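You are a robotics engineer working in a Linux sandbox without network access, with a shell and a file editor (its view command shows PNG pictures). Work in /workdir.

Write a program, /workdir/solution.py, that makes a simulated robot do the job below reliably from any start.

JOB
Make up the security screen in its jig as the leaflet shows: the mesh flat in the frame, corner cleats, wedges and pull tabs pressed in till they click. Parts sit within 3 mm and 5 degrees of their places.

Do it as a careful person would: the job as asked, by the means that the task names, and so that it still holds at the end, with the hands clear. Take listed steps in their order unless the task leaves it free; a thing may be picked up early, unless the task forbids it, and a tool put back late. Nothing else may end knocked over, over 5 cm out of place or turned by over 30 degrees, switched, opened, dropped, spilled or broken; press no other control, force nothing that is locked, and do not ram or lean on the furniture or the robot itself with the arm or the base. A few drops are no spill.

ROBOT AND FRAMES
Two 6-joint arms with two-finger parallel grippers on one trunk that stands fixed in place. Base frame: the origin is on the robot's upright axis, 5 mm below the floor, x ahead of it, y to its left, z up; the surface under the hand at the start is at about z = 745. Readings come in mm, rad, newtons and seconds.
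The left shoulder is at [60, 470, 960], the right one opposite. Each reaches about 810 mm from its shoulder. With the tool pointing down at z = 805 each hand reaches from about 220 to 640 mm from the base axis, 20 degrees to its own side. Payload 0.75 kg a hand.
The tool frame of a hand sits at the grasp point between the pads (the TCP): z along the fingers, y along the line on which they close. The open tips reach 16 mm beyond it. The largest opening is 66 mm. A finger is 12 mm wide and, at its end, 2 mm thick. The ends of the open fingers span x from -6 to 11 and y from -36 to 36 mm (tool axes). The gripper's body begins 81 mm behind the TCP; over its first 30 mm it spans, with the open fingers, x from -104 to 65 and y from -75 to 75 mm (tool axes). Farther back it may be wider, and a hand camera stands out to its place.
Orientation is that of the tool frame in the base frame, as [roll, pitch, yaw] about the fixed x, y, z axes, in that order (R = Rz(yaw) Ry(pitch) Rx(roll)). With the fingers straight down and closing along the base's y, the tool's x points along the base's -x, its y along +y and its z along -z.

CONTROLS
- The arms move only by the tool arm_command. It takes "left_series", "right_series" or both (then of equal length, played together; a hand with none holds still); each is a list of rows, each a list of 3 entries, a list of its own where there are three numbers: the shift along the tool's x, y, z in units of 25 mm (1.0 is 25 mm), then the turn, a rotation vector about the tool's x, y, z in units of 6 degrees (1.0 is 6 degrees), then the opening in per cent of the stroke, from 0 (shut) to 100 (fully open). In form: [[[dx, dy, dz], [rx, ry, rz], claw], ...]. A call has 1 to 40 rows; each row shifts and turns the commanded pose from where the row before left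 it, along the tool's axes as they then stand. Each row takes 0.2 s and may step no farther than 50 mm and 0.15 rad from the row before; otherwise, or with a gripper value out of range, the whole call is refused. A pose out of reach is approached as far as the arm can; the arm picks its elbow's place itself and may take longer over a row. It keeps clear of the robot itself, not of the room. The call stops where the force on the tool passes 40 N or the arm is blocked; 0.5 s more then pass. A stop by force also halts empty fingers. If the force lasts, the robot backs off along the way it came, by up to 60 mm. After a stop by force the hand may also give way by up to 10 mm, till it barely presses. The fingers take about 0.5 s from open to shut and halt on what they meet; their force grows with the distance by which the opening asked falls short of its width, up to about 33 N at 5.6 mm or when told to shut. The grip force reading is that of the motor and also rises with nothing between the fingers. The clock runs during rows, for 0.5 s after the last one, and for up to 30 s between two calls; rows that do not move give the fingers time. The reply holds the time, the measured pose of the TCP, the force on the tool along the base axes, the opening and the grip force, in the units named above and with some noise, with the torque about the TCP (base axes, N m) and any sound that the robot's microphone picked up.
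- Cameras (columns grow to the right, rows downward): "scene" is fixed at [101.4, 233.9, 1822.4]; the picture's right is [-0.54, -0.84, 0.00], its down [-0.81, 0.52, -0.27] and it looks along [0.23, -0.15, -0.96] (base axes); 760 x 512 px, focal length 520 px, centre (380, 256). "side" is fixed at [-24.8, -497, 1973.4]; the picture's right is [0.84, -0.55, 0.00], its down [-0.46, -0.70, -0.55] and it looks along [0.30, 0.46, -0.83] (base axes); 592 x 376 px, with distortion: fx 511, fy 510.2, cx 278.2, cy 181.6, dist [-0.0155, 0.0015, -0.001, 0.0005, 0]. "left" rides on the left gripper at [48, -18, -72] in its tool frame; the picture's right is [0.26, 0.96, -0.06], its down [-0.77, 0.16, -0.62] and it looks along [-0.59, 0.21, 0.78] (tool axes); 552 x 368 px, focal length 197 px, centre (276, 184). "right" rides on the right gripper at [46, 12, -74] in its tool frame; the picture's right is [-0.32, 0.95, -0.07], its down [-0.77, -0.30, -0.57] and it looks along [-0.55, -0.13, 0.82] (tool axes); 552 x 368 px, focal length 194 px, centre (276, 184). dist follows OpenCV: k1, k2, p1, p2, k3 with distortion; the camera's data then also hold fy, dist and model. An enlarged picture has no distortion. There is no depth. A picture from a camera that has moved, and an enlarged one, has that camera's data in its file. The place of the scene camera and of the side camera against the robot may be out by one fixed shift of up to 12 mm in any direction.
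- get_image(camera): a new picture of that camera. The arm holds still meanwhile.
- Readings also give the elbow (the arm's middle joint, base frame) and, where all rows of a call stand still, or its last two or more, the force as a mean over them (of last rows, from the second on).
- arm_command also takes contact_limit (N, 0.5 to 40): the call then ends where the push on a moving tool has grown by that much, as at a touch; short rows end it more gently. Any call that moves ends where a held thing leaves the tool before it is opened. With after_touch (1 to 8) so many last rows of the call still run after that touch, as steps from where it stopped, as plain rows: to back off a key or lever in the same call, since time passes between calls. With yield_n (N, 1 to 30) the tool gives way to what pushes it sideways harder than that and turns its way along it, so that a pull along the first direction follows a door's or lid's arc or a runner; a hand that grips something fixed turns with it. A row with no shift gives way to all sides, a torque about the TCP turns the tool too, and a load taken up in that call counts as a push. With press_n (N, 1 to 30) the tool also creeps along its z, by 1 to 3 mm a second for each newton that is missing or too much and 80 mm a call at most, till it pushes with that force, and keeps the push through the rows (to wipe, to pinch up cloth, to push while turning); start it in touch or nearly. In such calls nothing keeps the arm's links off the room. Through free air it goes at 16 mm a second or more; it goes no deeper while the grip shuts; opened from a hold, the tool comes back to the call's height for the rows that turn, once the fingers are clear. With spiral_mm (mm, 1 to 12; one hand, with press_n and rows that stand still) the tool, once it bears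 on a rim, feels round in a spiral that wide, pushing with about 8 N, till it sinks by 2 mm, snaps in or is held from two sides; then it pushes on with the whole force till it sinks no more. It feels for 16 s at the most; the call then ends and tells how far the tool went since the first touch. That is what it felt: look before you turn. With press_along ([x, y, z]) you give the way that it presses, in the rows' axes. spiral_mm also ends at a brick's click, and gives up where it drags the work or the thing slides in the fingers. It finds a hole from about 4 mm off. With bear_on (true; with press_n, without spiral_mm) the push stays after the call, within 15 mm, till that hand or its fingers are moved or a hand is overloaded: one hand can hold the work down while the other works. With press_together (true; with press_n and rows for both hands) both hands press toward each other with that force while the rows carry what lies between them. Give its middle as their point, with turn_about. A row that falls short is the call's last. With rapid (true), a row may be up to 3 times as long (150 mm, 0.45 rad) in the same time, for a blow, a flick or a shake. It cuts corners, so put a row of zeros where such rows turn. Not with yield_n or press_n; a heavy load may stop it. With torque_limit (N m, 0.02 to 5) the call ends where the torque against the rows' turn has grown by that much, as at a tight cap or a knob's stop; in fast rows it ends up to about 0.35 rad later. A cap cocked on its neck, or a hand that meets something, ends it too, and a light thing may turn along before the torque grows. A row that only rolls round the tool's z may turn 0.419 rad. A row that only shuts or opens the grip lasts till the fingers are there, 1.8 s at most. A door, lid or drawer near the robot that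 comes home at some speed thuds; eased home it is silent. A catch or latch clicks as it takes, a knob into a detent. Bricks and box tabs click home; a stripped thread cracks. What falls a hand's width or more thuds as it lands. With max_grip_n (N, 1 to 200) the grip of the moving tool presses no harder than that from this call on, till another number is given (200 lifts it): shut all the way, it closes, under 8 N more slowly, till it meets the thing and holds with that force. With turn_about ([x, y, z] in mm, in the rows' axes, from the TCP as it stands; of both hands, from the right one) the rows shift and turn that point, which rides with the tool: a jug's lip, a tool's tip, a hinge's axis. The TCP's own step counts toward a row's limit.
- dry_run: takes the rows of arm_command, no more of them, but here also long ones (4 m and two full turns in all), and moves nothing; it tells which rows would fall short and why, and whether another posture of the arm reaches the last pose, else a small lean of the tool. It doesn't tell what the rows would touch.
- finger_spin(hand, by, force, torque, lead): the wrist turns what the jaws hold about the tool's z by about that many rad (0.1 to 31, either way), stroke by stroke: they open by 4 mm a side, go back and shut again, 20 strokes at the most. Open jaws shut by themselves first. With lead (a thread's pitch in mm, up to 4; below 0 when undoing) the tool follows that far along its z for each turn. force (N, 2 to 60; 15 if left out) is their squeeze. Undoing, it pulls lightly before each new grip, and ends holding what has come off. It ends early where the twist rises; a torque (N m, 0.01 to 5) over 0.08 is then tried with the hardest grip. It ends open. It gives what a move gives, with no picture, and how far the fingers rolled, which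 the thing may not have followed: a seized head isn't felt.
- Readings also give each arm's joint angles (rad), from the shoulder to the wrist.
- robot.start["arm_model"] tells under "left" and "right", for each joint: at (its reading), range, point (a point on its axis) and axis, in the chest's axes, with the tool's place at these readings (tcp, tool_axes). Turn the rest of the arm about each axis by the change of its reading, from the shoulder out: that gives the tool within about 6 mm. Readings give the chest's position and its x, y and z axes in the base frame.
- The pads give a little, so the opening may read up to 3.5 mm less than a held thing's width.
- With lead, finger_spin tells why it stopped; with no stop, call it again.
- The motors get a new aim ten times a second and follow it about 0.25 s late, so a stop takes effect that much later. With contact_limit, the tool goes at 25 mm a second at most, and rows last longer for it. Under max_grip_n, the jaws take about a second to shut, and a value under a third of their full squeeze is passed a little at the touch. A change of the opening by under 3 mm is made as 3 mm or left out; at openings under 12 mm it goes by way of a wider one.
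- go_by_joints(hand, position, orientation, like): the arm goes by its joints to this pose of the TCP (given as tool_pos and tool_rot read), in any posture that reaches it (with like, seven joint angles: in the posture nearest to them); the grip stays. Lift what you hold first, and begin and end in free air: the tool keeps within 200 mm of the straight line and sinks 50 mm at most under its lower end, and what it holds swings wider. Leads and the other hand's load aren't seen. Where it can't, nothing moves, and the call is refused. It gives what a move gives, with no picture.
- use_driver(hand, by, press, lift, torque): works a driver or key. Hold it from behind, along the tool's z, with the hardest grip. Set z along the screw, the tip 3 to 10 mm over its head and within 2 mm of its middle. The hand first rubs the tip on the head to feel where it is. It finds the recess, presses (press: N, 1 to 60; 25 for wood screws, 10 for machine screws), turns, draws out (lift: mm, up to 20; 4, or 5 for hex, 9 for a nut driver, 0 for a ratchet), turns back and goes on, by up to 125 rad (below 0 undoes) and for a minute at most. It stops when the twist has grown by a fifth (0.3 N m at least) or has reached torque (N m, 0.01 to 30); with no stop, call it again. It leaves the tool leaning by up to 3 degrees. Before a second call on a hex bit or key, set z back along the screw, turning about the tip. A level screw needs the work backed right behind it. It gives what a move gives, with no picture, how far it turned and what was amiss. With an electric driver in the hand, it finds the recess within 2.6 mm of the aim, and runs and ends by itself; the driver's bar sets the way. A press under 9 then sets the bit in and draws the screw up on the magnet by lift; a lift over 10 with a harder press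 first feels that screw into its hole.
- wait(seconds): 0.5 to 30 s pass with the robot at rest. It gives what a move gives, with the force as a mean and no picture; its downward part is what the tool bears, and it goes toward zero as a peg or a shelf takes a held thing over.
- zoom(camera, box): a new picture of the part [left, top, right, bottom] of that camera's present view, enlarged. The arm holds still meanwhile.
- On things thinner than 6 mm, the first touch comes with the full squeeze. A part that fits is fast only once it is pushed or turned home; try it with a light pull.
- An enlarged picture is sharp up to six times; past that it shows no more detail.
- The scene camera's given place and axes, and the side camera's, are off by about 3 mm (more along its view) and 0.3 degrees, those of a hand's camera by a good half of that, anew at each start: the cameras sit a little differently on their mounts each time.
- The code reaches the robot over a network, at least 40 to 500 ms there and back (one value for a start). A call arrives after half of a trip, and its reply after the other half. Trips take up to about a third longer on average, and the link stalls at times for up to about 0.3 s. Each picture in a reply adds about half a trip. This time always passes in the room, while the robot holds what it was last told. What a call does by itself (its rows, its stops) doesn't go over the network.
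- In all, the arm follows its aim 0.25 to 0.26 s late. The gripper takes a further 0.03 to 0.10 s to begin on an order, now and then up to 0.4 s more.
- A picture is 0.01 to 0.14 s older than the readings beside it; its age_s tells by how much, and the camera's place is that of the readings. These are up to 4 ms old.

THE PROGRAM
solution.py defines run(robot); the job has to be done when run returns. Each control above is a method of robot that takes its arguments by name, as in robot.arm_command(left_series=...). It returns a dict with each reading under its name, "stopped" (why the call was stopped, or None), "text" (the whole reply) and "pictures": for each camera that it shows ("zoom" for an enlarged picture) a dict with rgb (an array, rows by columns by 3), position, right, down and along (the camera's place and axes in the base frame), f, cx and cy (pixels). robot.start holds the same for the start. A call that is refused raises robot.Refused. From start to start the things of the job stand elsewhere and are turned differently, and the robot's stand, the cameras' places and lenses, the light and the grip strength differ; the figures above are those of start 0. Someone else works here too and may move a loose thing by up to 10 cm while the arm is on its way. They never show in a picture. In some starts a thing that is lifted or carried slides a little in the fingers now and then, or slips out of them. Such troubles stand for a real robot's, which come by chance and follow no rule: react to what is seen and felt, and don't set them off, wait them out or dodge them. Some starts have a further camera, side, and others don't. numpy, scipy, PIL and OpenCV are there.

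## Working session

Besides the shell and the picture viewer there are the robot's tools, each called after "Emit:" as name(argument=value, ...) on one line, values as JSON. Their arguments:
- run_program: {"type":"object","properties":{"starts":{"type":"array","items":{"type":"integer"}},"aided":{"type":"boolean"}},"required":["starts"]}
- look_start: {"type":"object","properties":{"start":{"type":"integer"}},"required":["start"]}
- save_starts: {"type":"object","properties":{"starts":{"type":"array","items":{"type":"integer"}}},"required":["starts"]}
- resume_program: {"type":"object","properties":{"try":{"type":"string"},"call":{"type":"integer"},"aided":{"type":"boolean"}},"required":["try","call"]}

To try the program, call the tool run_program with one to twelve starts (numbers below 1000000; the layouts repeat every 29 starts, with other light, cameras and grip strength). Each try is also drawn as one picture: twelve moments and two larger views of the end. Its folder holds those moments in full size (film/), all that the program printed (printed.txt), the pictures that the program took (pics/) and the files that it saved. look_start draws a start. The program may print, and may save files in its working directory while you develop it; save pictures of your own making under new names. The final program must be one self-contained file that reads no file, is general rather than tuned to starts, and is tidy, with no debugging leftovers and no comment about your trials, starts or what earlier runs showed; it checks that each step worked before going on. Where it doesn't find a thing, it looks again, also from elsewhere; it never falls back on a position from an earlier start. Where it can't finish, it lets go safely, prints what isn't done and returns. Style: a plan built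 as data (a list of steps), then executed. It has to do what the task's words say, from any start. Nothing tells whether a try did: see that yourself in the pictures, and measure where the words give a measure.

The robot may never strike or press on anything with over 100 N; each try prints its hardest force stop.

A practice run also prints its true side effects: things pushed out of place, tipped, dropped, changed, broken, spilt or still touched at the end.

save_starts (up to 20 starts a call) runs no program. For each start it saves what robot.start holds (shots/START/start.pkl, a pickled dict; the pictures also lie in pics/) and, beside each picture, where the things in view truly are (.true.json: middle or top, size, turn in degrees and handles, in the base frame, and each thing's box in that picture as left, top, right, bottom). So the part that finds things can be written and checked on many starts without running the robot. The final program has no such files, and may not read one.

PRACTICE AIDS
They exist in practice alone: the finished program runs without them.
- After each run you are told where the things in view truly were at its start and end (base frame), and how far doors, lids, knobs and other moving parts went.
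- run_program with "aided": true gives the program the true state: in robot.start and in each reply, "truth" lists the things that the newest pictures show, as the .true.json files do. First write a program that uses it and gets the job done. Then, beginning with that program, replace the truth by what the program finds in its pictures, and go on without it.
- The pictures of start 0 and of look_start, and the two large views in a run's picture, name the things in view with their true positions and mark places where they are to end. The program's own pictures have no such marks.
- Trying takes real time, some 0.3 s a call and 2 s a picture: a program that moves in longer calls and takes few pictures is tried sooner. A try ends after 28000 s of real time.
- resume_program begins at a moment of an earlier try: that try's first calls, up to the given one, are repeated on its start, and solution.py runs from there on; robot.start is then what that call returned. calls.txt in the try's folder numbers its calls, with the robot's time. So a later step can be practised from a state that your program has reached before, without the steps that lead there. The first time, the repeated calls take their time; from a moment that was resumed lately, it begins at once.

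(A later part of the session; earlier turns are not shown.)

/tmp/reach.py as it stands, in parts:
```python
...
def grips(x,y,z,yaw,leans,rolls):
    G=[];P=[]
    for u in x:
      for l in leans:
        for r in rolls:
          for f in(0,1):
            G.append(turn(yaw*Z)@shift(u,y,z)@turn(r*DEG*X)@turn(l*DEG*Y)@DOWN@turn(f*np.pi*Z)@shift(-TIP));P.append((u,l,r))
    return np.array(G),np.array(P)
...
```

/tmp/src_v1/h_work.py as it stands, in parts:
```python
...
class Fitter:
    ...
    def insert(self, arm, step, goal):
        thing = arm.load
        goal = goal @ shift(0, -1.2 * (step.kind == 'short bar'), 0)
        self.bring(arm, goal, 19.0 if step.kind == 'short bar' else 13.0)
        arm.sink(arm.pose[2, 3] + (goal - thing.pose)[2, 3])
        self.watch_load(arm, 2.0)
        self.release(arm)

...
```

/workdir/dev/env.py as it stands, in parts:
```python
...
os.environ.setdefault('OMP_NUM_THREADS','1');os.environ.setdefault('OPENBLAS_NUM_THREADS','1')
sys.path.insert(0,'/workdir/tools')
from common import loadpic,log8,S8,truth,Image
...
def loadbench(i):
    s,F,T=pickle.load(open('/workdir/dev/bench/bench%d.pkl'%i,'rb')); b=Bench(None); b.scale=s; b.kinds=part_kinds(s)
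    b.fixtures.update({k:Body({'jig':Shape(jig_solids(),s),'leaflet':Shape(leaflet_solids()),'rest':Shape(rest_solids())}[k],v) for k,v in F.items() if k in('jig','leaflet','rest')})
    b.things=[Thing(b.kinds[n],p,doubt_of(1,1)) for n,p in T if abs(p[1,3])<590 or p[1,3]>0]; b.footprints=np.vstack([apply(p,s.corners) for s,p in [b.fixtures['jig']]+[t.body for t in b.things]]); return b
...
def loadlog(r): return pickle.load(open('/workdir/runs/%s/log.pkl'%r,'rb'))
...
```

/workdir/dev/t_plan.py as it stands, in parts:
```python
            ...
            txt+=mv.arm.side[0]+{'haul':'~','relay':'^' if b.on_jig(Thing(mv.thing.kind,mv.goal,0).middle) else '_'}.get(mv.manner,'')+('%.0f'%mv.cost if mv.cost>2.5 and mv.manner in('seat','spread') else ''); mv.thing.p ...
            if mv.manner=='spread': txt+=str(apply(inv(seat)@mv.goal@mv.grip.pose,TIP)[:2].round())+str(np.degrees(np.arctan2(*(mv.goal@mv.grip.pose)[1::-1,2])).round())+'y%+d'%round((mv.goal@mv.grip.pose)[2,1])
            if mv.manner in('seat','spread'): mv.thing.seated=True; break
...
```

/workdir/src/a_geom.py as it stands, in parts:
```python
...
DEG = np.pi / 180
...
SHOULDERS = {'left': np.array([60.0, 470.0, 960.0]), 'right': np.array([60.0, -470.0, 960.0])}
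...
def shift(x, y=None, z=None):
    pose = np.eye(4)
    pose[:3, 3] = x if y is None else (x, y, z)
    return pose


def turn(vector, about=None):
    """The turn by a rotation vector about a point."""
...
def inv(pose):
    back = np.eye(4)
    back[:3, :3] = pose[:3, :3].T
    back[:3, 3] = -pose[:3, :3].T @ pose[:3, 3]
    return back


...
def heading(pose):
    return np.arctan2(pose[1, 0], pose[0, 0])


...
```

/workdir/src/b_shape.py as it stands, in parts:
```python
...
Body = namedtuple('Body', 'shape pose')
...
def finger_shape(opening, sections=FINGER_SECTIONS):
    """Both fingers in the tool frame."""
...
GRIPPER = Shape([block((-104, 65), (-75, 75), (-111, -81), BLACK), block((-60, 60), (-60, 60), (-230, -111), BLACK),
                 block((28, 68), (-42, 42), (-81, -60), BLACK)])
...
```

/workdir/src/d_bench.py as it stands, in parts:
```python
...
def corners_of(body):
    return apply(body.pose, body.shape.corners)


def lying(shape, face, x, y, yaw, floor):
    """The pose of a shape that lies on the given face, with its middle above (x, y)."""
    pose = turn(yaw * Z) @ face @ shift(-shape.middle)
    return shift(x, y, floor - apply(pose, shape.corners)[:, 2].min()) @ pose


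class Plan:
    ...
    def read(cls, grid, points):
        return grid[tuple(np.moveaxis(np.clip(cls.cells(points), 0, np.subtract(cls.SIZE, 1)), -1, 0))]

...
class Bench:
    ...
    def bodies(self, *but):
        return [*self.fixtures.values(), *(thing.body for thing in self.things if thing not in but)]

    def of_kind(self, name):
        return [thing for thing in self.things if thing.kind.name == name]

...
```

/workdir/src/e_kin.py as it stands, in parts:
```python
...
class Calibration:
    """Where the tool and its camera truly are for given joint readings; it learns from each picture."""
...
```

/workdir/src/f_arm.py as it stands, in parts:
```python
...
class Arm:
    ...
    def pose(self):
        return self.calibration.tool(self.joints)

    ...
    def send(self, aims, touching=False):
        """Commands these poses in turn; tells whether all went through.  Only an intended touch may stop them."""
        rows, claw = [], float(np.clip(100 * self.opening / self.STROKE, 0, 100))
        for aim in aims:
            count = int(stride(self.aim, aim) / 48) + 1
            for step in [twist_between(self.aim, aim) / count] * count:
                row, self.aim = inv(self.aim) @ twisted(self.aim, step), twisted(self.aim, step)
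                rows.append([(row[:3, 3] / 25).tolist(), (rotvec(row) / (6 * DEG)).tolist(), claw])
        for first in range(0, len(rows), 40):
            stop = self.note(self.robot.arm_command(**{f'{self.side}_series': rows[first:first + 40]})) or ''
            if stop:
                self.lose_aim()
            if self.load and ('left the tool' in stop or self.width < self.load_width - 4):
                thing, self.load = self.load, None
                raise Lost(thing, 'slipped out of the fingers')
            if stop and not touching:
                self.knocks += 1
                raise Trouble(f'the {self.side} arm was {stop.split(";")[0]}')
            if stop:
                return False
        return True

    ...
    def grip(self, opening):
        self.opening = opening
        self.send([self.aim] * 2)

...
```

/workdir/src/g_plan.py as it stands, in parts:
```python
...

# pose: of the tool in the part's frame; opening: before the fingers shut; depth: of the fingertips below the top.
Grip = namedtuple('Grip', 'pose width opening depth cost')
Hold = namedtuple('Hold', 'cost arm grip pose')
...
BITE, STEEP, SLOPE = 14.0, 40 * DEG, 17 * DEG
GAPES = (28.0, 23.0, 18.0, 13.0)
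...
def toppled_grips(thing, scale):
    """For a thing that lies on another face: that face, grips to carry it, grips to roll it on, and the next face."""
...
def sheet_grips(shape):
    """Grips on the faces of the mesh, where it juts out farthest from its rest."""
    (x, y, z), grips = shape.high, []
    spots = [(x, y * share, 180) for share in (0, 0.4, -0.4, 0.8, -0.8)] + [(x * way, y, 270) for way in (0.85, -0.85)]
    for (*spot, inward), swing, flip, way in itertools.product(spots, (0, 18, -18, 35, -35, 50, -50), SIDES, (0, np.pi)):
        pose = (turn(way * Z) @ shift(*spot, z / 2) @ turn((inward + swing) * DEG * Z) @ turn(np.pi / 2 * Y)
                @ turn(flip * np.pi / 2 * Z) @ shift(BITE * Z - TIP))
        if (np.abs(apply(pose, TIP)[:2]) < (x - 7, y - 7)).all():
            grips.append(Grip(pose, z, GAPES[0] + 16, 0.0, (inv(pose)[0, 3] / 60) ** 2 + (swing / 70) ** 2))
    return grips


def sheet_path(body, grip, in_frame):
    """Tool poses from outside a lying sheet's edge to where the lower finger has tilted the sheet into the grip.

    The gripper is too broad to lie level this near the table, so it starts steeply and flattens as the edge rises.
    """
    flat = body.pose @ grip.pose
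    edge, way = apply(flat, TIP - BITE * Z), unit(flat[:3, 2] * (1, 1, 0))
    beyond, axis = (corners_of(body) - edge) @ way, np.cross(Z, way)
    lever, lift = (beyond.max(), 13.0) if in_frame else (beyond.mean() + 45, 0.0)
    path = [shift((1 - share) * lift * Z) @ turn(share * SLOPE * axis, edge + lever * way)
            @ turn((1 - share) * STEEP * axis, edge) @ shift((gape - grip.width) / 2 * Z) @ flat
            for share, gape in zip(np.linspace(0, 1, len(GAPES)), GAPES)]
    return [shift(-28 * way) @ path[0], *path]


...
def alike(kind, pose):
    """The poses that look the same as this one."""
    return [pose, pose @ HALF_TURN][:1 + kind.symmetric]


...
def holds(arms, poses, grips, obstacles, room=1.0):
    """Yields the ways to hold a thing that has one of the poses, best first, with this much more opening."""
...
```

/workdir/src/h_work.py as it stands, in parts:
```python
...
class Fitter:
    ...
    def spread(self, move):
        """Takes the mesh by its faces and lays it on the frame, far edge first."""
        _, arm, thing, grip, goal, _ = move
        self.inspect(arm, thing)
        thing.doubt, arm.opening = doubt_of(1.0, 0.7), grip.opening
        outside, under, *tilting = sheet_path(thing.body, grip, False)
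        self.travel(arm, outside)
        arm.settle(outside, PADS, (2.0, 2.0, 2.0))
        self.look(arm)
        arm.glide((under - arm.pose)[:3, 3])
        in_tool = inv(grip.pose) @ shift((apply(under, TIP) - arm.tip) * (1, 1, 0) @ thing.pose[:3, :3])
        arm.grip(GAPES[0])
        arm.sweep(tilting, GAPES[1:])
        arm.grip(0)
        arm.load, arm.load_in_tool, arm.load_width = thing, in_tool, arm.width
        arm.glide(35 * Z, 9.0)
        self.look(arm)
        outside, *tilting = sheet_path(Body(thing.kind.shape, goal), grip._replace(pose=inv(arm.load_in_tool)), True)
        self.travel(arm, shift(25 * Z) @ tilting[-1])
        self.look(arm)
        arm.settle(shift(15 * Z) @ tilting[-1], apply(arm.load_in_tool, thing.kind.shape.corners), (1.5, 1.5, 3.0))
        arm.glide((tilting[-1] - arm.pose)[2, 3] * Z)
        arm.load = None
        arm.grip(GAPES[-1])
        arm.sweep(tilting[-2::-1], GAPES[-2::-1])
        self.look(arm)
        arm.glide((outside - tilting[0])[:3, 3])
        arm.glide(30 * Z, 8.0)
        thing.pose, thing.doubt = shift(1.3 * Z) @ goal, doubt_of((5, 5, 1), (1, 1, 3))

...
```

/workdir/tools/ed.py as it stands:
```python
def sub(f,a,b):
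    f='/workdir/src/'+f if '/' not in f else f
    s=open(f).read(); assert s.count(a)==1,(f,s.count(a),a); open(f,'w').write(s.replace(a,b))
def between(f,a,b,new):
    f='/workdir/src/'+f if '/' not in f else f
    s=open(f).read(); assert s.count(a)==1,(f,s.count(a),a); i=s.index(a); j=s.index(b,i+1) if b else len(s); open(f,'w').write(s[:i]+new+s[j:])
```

View /tmp/a.png

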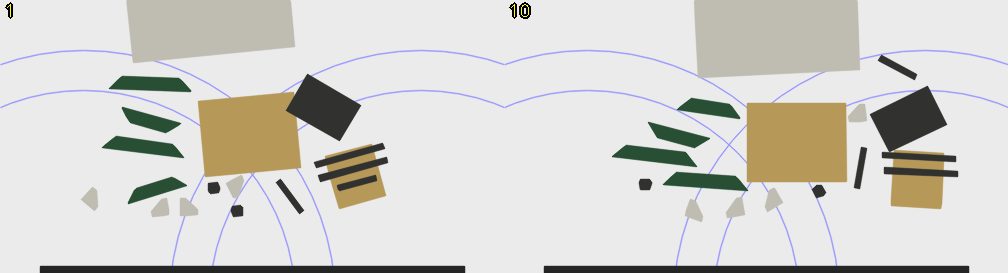

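```bash
cd /workdir && cat > /tmp/e1.py <<'E'
import sys; sys.path.insert(0,'/workdir/tools')
from ed import *
sub('g_plan.py','''# pose: of the tool in the part's frame; opening: before the fingers shut; depth: of the fingertips below the top.
Grip = namedtuple('Grip', 'pose width opening depth cost')''','''# pose: of the tool in the part's frame; opening: before the fingers shut; depth: of the fingertips below the top;
# steeper: how much steeper than usual the hand stays on the mesh, to keep clear of things behind it.
Grip = namedtuple('Grip', 'pose width opening depth cost steeper', defaults=(0.0,))''')
sub('g_plan.py','''            grips.append(Grip(pose, z, GAPES[0] + 16, 0.0, (inv(pose)[0, 3] / 60) ** 2 + (swing / 70) ** 2))
''','''            cost = (inv(pose)[0, 3] / 60) ** 2 + (swing / 70) ** 2
            grips += [Grip(pose, z, GAPES[0] + 16, 0.0, cost + steeper / 12, steeper * DEG) for steeper in (0, 7, 14, 21)]
''')
between('g_plan.py','''    lever, lift = (beyond.max(), 13.0)''','''    return [shift(-28''','''    lever, lift, slope, slant = ((beyond.max(), 13.0, SLOPE + grip.steeper, 0.0) if in_frame
                                 else (beyond.mean() + 45, 0.0, SLOPE, grip.steeper))
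    path = [shift((1 - share) * lift * Z) @ turn(share * slope * axis, edge + lever * way)
            @ turn(((1 - share) * (STEEP + grip.steeper / 2) + share * slant) * axis, edge)
            @ shift((gape - grip.width) / 2 * Z) @ flat for share, gape in zip(np.linspace(0, 1, len(GAPES)), GAPES)]
''')
E
python3 /tmp/e1.py; sed -i "s/+'y%+d'%round((mv.goal@mv.grip.pose)\[2,1\])/+'y%+d s%d'%(round((mv.goal@mv.grip.pose)[2,1]),round(mv.grip.steeper\/DEG))/" dev/t_plan.py; (python3 dev/t_plan.py 0 1 3 4 5 7 & python3 dev/t_plan.py 9 10 11 12 14; wait) | sed 's/LB.*M:/M:/; s/LW.* / /'; for i in 0 4 5 9 11 12 14; do python3 tools/show.py 018_start$i 0 9999 c | grep "spread.grip" | sed -n 2p; done; python3 - <<'E'
exec(open('/workdir/dev/env.py').read())
W=[]
for i in (0,4,5,9):
    W+=[l[4][h+'_grip_width'] for l in loadlog('018_start%d'%i) if l[0]=='call' and l[2]=='arm_command' and 'spread' not in l[5] for h in SHOULDERS if l[4][h+'_grip_width']<.9]
print(Counter(W))
E
```

```text
9 M:r[ 83. -21.]78.0y+1 s0  13s
0 M:r[76. -0.]95.0y+1 s0  19s
10 M:r[74.  0.]90.0y+1 s14  9s
11 M:r[78. -0.]91.0y+1 s0  9s
1 M:r[71. -0.]95.0y+1 s7  15s
3 M:r[73.  4.]69.0y-1 s0  8s
12 M:r[ 80. -20.]77.0y+1 s0  12s
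4 M:r[74. -0.]89.0y+1 s0  12s
14 M:r[80. -0.]83.0y+1 s0  14s
5 M:r[74. -0.]84.0y+1 s0  15s
7 M:r[ 83. -21.]70.0y+1 s0  24s
298 new.spread.grip r 2 497.3 [545.0, -283.6, 817.8] F [-5.4, 0.7, 1.7] w 1.1
512 new.spread.grip r 2 965.8 [584.1, -294.6, 807.0] F [-3.7, 0.4, 2.6] w 1.0
608 new.spread.grip r 2 1135.6 [562.1, -556.7, 808.0] F [-6.4, 4.5, 3.0] w 1.2
346 new.spread.grip r 2 627.3 [562.4, -293.7, 813.6] F [-2.6, 0.4, 2.6] w 1.4
577 new.spread.grip r 2 903.0 [574.5, -301.2, 814.9] F [-3.9, 0.0, 1.2] w 1.2
346 new.spread.grip r 2 628.9 [599.7, -394.5, 803.6] F [-10.0, 2.6, 3.1] w 1.3
457 new.spread.grip r 2 818.1 [492.7, -521.3, 795.7] F [-6.0, 3.8, 2.2] w 1.3
Counter({0.0: 898})
```

```bash
cd /workdir && python3 - <<'E'
import sys; sys.path.insert(0,'/workdir/tools')
from ed import *
sub('f_arm.py',"self.width < self.load_width - 4)","self.width < max(self.load_width - 4, 0.3))")
sub('h_work.py',"= thing, in_tool, arm.width","= thing, in_tool, grip.width")
E
cat > /tmp/p2.py <<'E'
exec(open('/workdir/dev/env.py').read())
class A:
    def __init__(s,side): s.side=side; s.calibration=Calibration(side,np.eye(4))
arms=[A('left'),A('right')]
b=loadbench(8)
for th in b.of_kind('short wedge'):
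    th.pose=max(alike(th.kind,th.pose),key=lambda p:p[2,1]); print(th.middle,th.pose[2,:3],heading(th.pose)/DEG)
    if th.pose[2,2]>.9: continue
    face,carry,roll,nxt=toppled_grips(th,b.scale)
    H=list(holds(arms,[th.pose],roll,b.bodies(th))); print(len(H),[round(h.cost,1) for h in H[:5]])
    g=roll[0]; print('tool z before',(th.pose@g.pose)[:3,2],'after',(lying(th.kind.shape,nxt,0,0,0,0)@g.pose)[:3,2:].T)
    print(corners_of(Body(GRIPPER,lying(th.kind.shape,nxt,0,0,0,0)@g.pose))[:,2].min(),corners_of(Body(finger_shape(round(g.opening+3)),lying(th.kind.shape,nxt,0,0,0,0)@g.pose))[:,2].min())
E
python3 /tmp/p2.py; python3 - <<'E'
import json,glob
for i in range(15):
    seen=set()
    for f in glob.glob('/workdir/shots/%d/pics/*.true.json'%i):
        d=json.load(open(f)); d=d if isinstance(d,list) else d.get('things',d)
        for t in d:
            if t.get('tilt',0)>5 and 'tab' not in t['name'] or 'tab' in t['name'] and abs(t['tilt']-90)>3: seen.add((t['name'],t['tilt']))
    print(i,seen,end='; ')
E
```

```text
[ 326.42 -228.69  749.83] [-0.  0.  1.] -78.18115160907892
[372.62 -32.71 750.37] [-0.    1.   -0.02] -42.33300421943887
70 [np.float64(2.0), np.float64(2.0), np.float64(2.0), np.float64(2.0), np.float64(2.1)]
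tool z before [ 0.15  0.17 -0.97] after [[ 0.   -0.48 -0.87]
 [ 3.4   4.21 16.41]]
48.5214969702618 -3.704716695077316
0 set(); 1 set(); 2 set(); 3 set(); 4 set(); 5 set(); 6 set(); 7 set(); 8 {('short mesh wedge', 90)}; 9 set(); 10 set(); 11 set(); 12 {('long mesh wedge', 49)}; 13 set(); 14 set(); 
```

```bash
cd /workdir && for a in 60 64; do sed -i -E "s/\(90, [0-9]+, 15, 12\)/(90, $a, 15, 12)/" src/g_plan.py; python3 /tmp/p2.py | tail -1; done; python3 dev/t_plan.py 8
```

```text
61.968727741740345 -0.9957526461032273
66.31761980577512 0.003711690035576254
8 LB:l3 LB:l SB:l SB:l^r C:l C:l_r C:l C:l M:r[ 81. -21.]78.0y+1 s0 LW:r_l LW:r SW:r SW:r_XXX T:l T:r^r 32s
```

```bash
cd /workdir && wc -l src/*.py && cat src/g_plan.py
```

```text
    95 src/a_geom.py
   207 src/b_shape.py
   272 src/c_match.py
   348 src/d_bench.py
   120 src/e_kin.py
   199 src/f_arm.py
   316 src/g_plan.py
   435 src/h_work.py
  1992 total
# ---------------------------------------------------------------- choosing grips, ways and resting places

# pose: of the tool in the part's frame; opening: before the fingers shut; depth: of the fingertips below the top;
# steeper: how much steeper than usual the hand stays on the mesh, to keep clear of things behind it.
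Grip = namedtuple('Grip', 'pose width opening depth cost steeper', defaults=(0.0,))
Hold = namedtuple('Hold', 'cost arm grip pose')
Move = namedtuple('Move', 'cost arm thing grip goal manner')
LEANS = (0, 10, -10, 20, -20, 28, -28, 35, -35, 41, -41, 46, -46, 50, -50)
RELEASE_ROOM, RELAY_COST = 7.0, 2.0
BITE, STEEP, SLOPE = 14.0, 40 * DEG, 17 * DEG
GAPES = (28.0, 23.0, 18.0, 13.0)


def pinches(spots, width, depth, rolls=(0,), yaw=0.0, leans=LEANS, room=11.0, spare=0.0):
    """Grips across a part; a spot is the point between the fingertips, at their least height, with its cost."""
    grips = []
    for (*spot, cost), lean, roll, flip in itertools.product(spots, leans, rolls, (0, np.pi)):
        rise = max(width / 2 * np.sin(abs(roll) * DEG), spare) + 5 * np.sin(abs(lean) * DEG)
        pose = (shift(spot + rise * Z) @ turn(yaw * Z) @ turn(roll * DEG * X) @ turn(lean * DEG * Y)
                @ turn(flip * Z) @ DOWN @ shift(-TIP))
        camera_low = max(0, -pose[2, 0])
        grips.append(Grip(pose, width, width + room, depth,
                          cost + (lean / 45) ** 2 + 2 * camera_low ** 2 + abs(roll) / 6))
    return grips


def spots_along(offsets, y, z, lever):
    return [(way * x, y, z, (x / lever) ** 2) for x in offsets for way in SIDES[:1 + bool(x)]]


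@functools.lru_cache(maxsize=None)
def upright_grips(name, scale):
    """The grips on a part that stands as it does in the screen."""
    if 'bar' in name:
        offsets = scale * np.array((0, 20, 38, 52, 64, 75) if 'long' in name else (0, 14, 30, 46))
        return pinches(spots_along(offsets, BAR_WIDTH / 2 * scale, 2.0, 42), BAR_WIDTH * scale, 12 * scale,
                       (0, 6, -6, 11, -11, 15, -15))
    rolls = (0, 7, -7, 14, -14)
    if 'wedge' in name:
        offsets = scale * np.array((0, 25, 50, 70, 90) if 'long' in name else (0, 22, 45))
        return pinches(spots_along(offsets, 0, 6.8 * scale, 70), 16 * scale, 8 * scale, rolls, spare=2.0)
    if name == 'cleat':
        spots = [(x * scale, 7.75 * scale, 7.6 * scale, ((x - 22) / 25) ** 2) for x in (25, 33, 41)]
        return [grip for legs, yaw in ((spots, 0), ([(y, x, z, cost) for x, y, z, cost in spots], np.pi / 2))
                for grip in pinches(legs, 15 * scale, 8 * scale, rolls, yaw, spare=2.0)]
    return [grip for width, yaw, cost in ((7, 0, 0), (26, np.pi / 2, 0.3))
            for grip in pinches([(0, 0, 16 * scale, cost)], width * scale, 13 * scale, rolls, yaw)]


def toppled_grips(thing, scale):
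    """For a thing that lies on another face: that face, grips to carry it, grips to roll it on, and the next face."""
    roll = np.arctan2(thing.pose[2, 1], thing.pose[2, 2]) / DEG
    if thing.kind.name == 'tab':
        faces, spots = (90, 0), [(0, -4.7 * scale, 1.5, 0)]
        sets = [pinches(spots, 26 * scale, 13 * scale, yaw=np.pi / 2, leans=leans, room=14)
                for leans in ((0, 15, -15, -30), (-33, -38, -42, -46))]
    elif 'wedge' in thing.kind.name:
        # The faces before and after, the width, and the tool's roll for rolling on.
        *faces, width, tilt = min(((49, 0, 17, 35), (90, 64, 15, 12), (180, 100, 16, 35)), key=lambda r: abs(r[0] - roll))
        spots = spots_along(scale * np.array((0, 25, 45)), 0, 1.8, 70)
        sets = [pinches(spots, width * scale, 15 * scale, (0, 8, -8)),
                pinches(spots, width * scale, 15 * scale, (tilt,), leans=LEANS[:5], room=7)]
    else:
        faces, sets = (roll, 0), [[], []]
    before, after = rolled(*faces)
    frame = inv(lying(thing.kind.shape, before, 0, 0, 0, 0))
    return before, *([grip._replace(pose=frame @ grip.pose) for grip in grips] for grips in sets), after


def top_spots(kind):
    """Where the fingertips may press on a part, with the costs."""
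    x, y, z = kind.shape.high
    if kind.name == 'cleat':
        return [(x * a, y * b, z, 0) for a, b in ((0.18, 0.18), (0.6, 0.16), (0.16, 0.6))]
    if kind.name == 'mesh':
        return [(a, b, z, (a * a + b * b) / 50 ** 2) for a in (0, 25, -25, 50, -50) for b in (0, 20, -20)]
    offsets = [0] if kind.name == 'tab' else x * np.array((0, 0.35, 0.7))
    return spots_along(offsets, kind.shape.middle[1], z, 70)


def touches(spots, opening=0.0):
    """Ways to set the lowest corners of the fingertips down on the spots."""
    grips = [grip for yaw in range(0, 180, 20) for grip in pinches(spots, 0.0, 0.0, yaw=yaw * DEG, room=opening)]
    return [grip._replace(pose=shift(5 * np.sign(grip.pose[2, 0].round(3)) * grip.pose[:3, 0] * (1, 1, 0)) @ grip.pose)
            for grip in grips]


def sheet_grips(shape):
    """Grips on the faces of the mesh, where it juts out farthest from its rest."""
    (x, y, z), grips = shape.high, []
    spots = [(x, y * share, 180) for share in (0, 0.4, -0.4, 0.8, -0.8)] + [(x * way, y, 270) for way in (0.85, -0.85)]
    for (*spot, inward), swing, flip, way in itertools.product(spots, (0, 18, -18, 35, -35, 50, -50), SIDES, (0, np.pi)):
        pose = (turn(way * Z) @ shift(*spot, z / 2) @ turn((inward + swing) * DEG * Z) @ turn(np.pi / 2 * Y)
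                @ turn(flip * np.pi / 2 * Z) @ shift(BITE * Z - TIP))
        if (np.abs(apply(pose, TIP)[:2]) < (x - 7, y - 7)).all():
            cost = (inv(pose)[0, 3] / 60) ** 2 + (swing / 70) ** 2
            grips += [Grip(pose, z, GAPES[0] + 16, 0.0, cost + steeper / 12, steeper * DEG) for steeper in (0, 7, 14, 21)]
    return grips


def sheet_path(body, grip, in_frame):
    """Tool poses from outside a lying sheet's edge to where the lower finger has tilted the sheet into the grip.

    The gripper is too broad to lie level this near the table, so it starts steeply and flattens as the edge rises.
    """
    flat = body.pose @ grip.pose
    edge, way = apply(flat, TIP - BITE * Z), unit(flat[:3, 2] * (1, 1, 0))
    beyond, axis = (corners_of(body) - edge) @ way, np.cross(Z, way)
    lever, lift, slope, slant = ((beyond.max(), 13.0, SLOPE + grip.steeper, 0.0) if in_frame
                                 else (beyond.mean() + 45, 0.0, SLOPE, grip.steeper))
    path = [shift((1 - share) * lift * Z) @ turn(share * slope * axis, edge + lever * way)
            @ turn(((1 - share) * (STEEP + grip.steeper / 2) + share * slant) * axis, edge)
            @ shift((gape - grip.width) / 2 * Z) @ flat for share, gape in zip(np.linspace(0, 1, len(GAPES)), GAPES)]
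    return [shift(-28 * way) @ path[0], *path]


def strain(arm, poses):
    """How awkward these tool poses are for the arm; infinite out of its reach, or with the gripper on the table."""
    joints = arm.calibration.joints(poses)
    room = np.ones((*joints.shape[:-1], 7))
    room[..., :6] = np.minimum(joints - JOINT_LOW, JOINT_HIGH - joints) / (0.4, 0.17, 0.45, 1.4, 0.25, 0.6)
    room[..., 6] = (poses[..., 2, :3] @ GRIPPER.corners.T).min(-1) + poses[..., 2, 3] > TABLE_HEIGHT + 6
    near = (room > 0.1).all(-1) & (poses[..., 0, 3] < 420)
    if near.any():
        room[near, 6] = (plinth_room(arm.side, joints[near]) - 3) / 20
    room = np.clip(room, 0.1, 1)
    return np.where((room > 0.1).all(-1), ((1 - room) ** 2 * (0.8 + 0.4 / room)).sum(-1), np.inf)


def hand_fits(pose, opening, obstacles):
    """Whether the fingers and the gripper keep clear of the table and the obstacles."""
    parts = ((Body(GRIPPER, pose), 6.0), (Body(finger_shape(round(opening)), pose), -1.0))
    return (all(corners_of(body)[:, 2].min() > TABLE_HEIGHT + least for body, least in parts)
            and all(gap(body, obstacles, 8.0) > least for body, least in parts))


def alike(kind, pose):
    """The poses that look the same as this one."""
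    return [pose, pose @ HALF_TURN][:1 + kind.symmetric]


def cheapest(options):
    return min(filter(None, options), key=lambda option: option.cost, default=None)


def holds(arms, poses, grips, obstacles, room=1.0):
    """Yields the ways to hold a thing that has one of the poses, best first, with this much more opening."""
    found, table = [], np.array([grip.pose for grip in grips])
    for arm, pose in itertools.product(arms, poses) if grips else ():
        found += [Hold(cost + grip.cost, arm, grip, pose) for cost, grip in zip(strain(arm, pose @ table), grips)]
    for hold in sorted(found, key=lambda hold: hold.cost)[:400]:
        if hold.cost < np.inf and hand_fits(hold.pose @ hold.grip.pose, hold.grip.opening + room, obstacles):
            yield hold


def direct(bench, arm, thing, grips, seat):
    """The best move with which the arm takes the thing straight to its seat."""
    obstacles = bench.bodies(thing)
    costs = strain(arm, thing.pose @ np.array([grip.pose for grip in grips]))
    grips = [grip._replace(cost=grip.cost + cost / 2) for grip, cost in zip(grips, costs) if cost < np.inf]
    return next((Move(cost, arm, thing, grip, goal, 'seat')
                 for cost, _, grip, goal in holds([arm], alike(thing.kind, seat), grips, obstacles, -4.0)
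                 if hand_fits(thing.pose @ grip.pose, grip.opening + 1, obstacles)), None)


def relay(bench, arms, thing, grips, face, later):
    """The best move that lays the thing down on the face, such that one of the later holds can take it there."""
    obstacles = bench.bodies(thing)
    first = list(itertools.islice(holds(arms, [thing.pose], grips, obstacles), 240))
    first = first[:20] + first[20::5]
    places, crowding = bench.free_places(thing, face) if first and later else ([], [])
    if not len(places):
        return None
    costs = [np.array([hold.cost + strain(hold.arm, places @ hold.grip.pose) / 2 for hold in group])
             for group in (first, later)]
    bounds, best = crowding + costs[0].min(0) + costs[1].min(0), None

    def fitting(group, column, place):
        order = [k for k in np.argsort(column)[:8] if column[k] < np.inf]
        return next(((column[k], group[k]) for k in order
                     if hand_fits(place @ group[k].grip.pose, group[k].grip.opening + 3, obstacles)), (np.inf, None))

    for k in np.argsort(bounds)[:600]:
        if bounds[k] + RELAY_COST + 0.2 > (best.cost if best else 1e9):
            break
        (cost, hold), (more, _) = (fitting(group, table[:, k], places[k]) for group, table in zip((first, later), costs))
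        cost += more + crowding[k] + RELAY_COST
        if cost < (best.cost if best else np.inf):
            best = Move(cost, hold.arm, thing, hold.grip, places[k], 'relay')
    return best


def put_aside(bench, move):
    """A move that ends this one by laying its thing down wherever that is easy."""
    _, arm, thing, grip, *_ = move
    face = min(thing.kind.faces, key=lambda face: np.linalg.norm((face - arm.pose @ arm.load_in_tool)[2, :3]))
    places, crowding = bench.free_places(thing, face)
    costs = crowding + strain(arm, places @ inv(arm.load_in_tool)) if len(places) else []
    for k in np.argsort(costs)[:300]:
        if costs[k] < np.inf and hand_fits(places[k] @ inv(arm.load_in_tool), grip.opening, bench.bodies(thing)):
            return move._replace(goal=places[k])
    raise Trouble(f'there is no room for the {thing.kind.name}')


def haul(bench, arms, thing, grips):
    """The best move that drags the thing by its top to where it is easier to take."""
    obstacles, shape = bench.bodies(thing), thing.kind.shape
    hold = next(holds(arms, [thing.pose], touches(top_spots(thing.kind)), obstacles), None)
    fixed = bench.bodies(*(other for other in bench.things if not other.seated and other.kind.name not in ('board', 'mesh')))
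    moves = []
    for angle in range(0, 360, 30) if hold else ():
        way, cost = turn(angle * DEG * Z)[:3, 0], hold.cost + 2 * RELAY_COST
        for length in range(15, 100, 15):
            goal = shift(length * way) @ thing.pose
            if gap(Body(shape, shift(3 * Z) @ goal), fixed) < 2 or strain(hold.arm, goal @ hold.grip.pose) == np.inf:
                break
            cost += 0.1 + 4 * (gap(Body(shape, shift(3 * Z) @ goal), obstacles) < 2)
            if length % 30 == 0:
                later = next(holds([hold.arm], [goal], grips[::3], obstacles, 5.0), None)
                far = 15 + np.linalg.norm((goal[:3, 3] - SHOULDERS[hold.arm.side])[:2]) / 30
                moves.append(Move(cost + (later.cost if later else far), hold.arm, thing, hold.grip, goal, 'haul'))
    return cheapest(moves)


def part_move(bench, arms, things, seat, shunned):
    """The best move that takes one of the things to the seat, or nearer to that; None if there is none."""
    def wary(grips):
        return [grip._replace(cost=grip.cost + sum(stride(grip.pose, bad) < 90 for bad in shunned)) for grip in grips]

    def options(thing):
        """Yields the thing's moves, the more roundabout ones later."""
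        if thing.pose[2, 2] > 0.85:
            yield cheapest(direct(bench, arm, thing, grips, seat) for arm in arms)
            yield relay(bench, arms, thing, grips, np.eye(4), seating)
            yield haul(bench, arms, thing, grips)
            return
        thing.pose = max(alike(kind, thing.pose), key=lambda pose: pose[2, 1])
        face, carrying, rolling, next_face = toppled_grips(thing, bench.scale)
        last_roll = rolling and next_face[2, 2] > 0.9
        later = [Hold(grip.cost + RELAY_COST, arm, grip, None) for arm in arms for grip in rolling]
        yield cheapest(direct(bench, arm, thing, wary(rolling), seat) for arm in arms if last_roll)
        yield relay(bench, arms, thing, wary(rolling), next_face, seating if last_roll else later)
        yield None if moves else relay(bench, arms, thing, wary(carrying), face, later)

    kind, moves = things[0].kind, []
    grips = wary(upright_grips(kind.name, bench.scale))
    seating = list(itertools.islice(holds(arms, alike(kind, seat), grips, bench.bodies(*things), -4.0), 120))
    seating = seating[:20] + seating[20::5]
    for detours, found in enumerate(zip(*map(options, things)), 1):
        moves += filter(None, found)
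        if moves and seating and cheapest(moves).cost < seating[0].cost + detours * (RELAY_COST + 0.8):
            break
    return cheapest(moves)


def sheet_move(bench, arms, things, seat, shunned):
    """The best move that takes the mesh to its seat; None if there is none."""
    (thing,), found = things, []
    shape = thing.kind.shape
    for grip, goal in itertools.product(sheet_grips(shape), alike(thing.kind, seat)):
        paths = np.array([sheet_path(thing.body, grip, False), sheet_path(Body(shape, goal), grip, True)])
        cost = grip.cost + sum(stride(grip.pose, bad) < 90 for bad in shunned)
        found += [(Move(cost + strain(arm, paths.reshape(-1, 4, 4)).max(), arm, thing, grip, goal, 'spread'), paths)
                  for arm in arms]
    for move, paths in sorted(found, key=lambda pair: pair[0].cost):
        if move.cost < np.inf and all(hand_fits(pose, opening, bench.bodies(thing))
                                      for path, opening in zip(paths, (move.grip.opening, GAPES[0])) for pose in path):
            return move
    return None


def attitude(move):
    """The goal of the load, tilted as little as the arm's reach asks for, given how it now sits in the fingers."""
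    _, arm, thing, grip, goal, _ = move
    tip, corners = apply(goal @ inv(arm.load_in_tool), TIP), apply(goal, thing.kind.shape.corners)
    angles, axes = np.linspace(-2.5, 2.5, 15) ** 3 * DEG, turn(heading(goal) * Z)[:3, :2]
    tilts = np.array([turn(axes @ pair, tip) for pair in itertools.product(angles, angles)])
    tilts = tilts[strain(arm, tilts @ goal @ inv(arm.load_in_tool)) < strain(arm, goal @ grip.pose) + 2]
    if not len(tilts):
        raise Trouble(f'the arm cannot get the {thing.kind.name} there as it is held')
    tilt = min(tilts, key=lambda tilt: np.ptp((apply(tilt, corners) - corners)[:, 2]))
    return shift((corners - apply(tilt, corners))[:, 2].max() * Z) @ tilt @ goal


def viewpoint(arm, point, height):
    """A tool pose this high above the point from which the hand's camera sees it."""
    x, y = (point - SHOULDERS[arm.side])[:2]
    out = np.clip(np.hypot(x, y) + 20, 250, 600)
    return (shift(*SHOULDERS[arm.side][:2], point[2] + height) @ turn(np.arctan2(y, x) * Z) @ shift(out * X)
            @ turn(-max(out - 520, 0) / 400 * Y) @ DOWN)


def route(arm, goal, obstacles):
    """The lowest way through the air to above the goal, as legs for the arm."""
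    carried = [Body(GRIPPER, np.eye(4)), Body(finger_shape(round(max(arm.width, arm.opening))), np.eye(4))]
    carried += [Body(arm.load.kind.shape, arm.load_in_tool)] if arm.load else []

    def lowest(pose):
        return min(apply(pose, corners_of(body))[:, 2].min() for body in carried) - TABLE_HEIGHT

    def room(pose):
        return min(lowest(pose) - 15, *(gap(Body(shape, pose @ place), obstacles) for shape, place in carried))

    trials = []
    for drawn_in, height in itertools.product((0, 0.25, 0.5), (55, 85, 130)):
        up, over = (arm.joints_for(shift(max(height - lowest(pose), 0) * Z) @ pose) for pose in (arm.pose, goal))
        middle = np.clip((up + over) / 2 + drawn_in * np.array([0, -0.6, 1, 0, -0.4, 0]), JOINT_LOW, JOINT_HIGH)
        samples = np.vstack([np.linspace(up, middle, 8), np.linspace(middle, over, 8)[1:]])
        rooms = [plinth_room(arm.side, samples).min() + 10, *(room(arm.calibration.tool(joints)) for joints in samples)]
        trials.append((min(rooms), up, middle, over))
        if trials[-1][0] > 15:
            break
    _, up, middle, over = max(trials, key=lambda trial: trial[0])
    return [(up, Arm.BRISK), (middle, Arm.FAST), (over, Arm.FAST)]
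```

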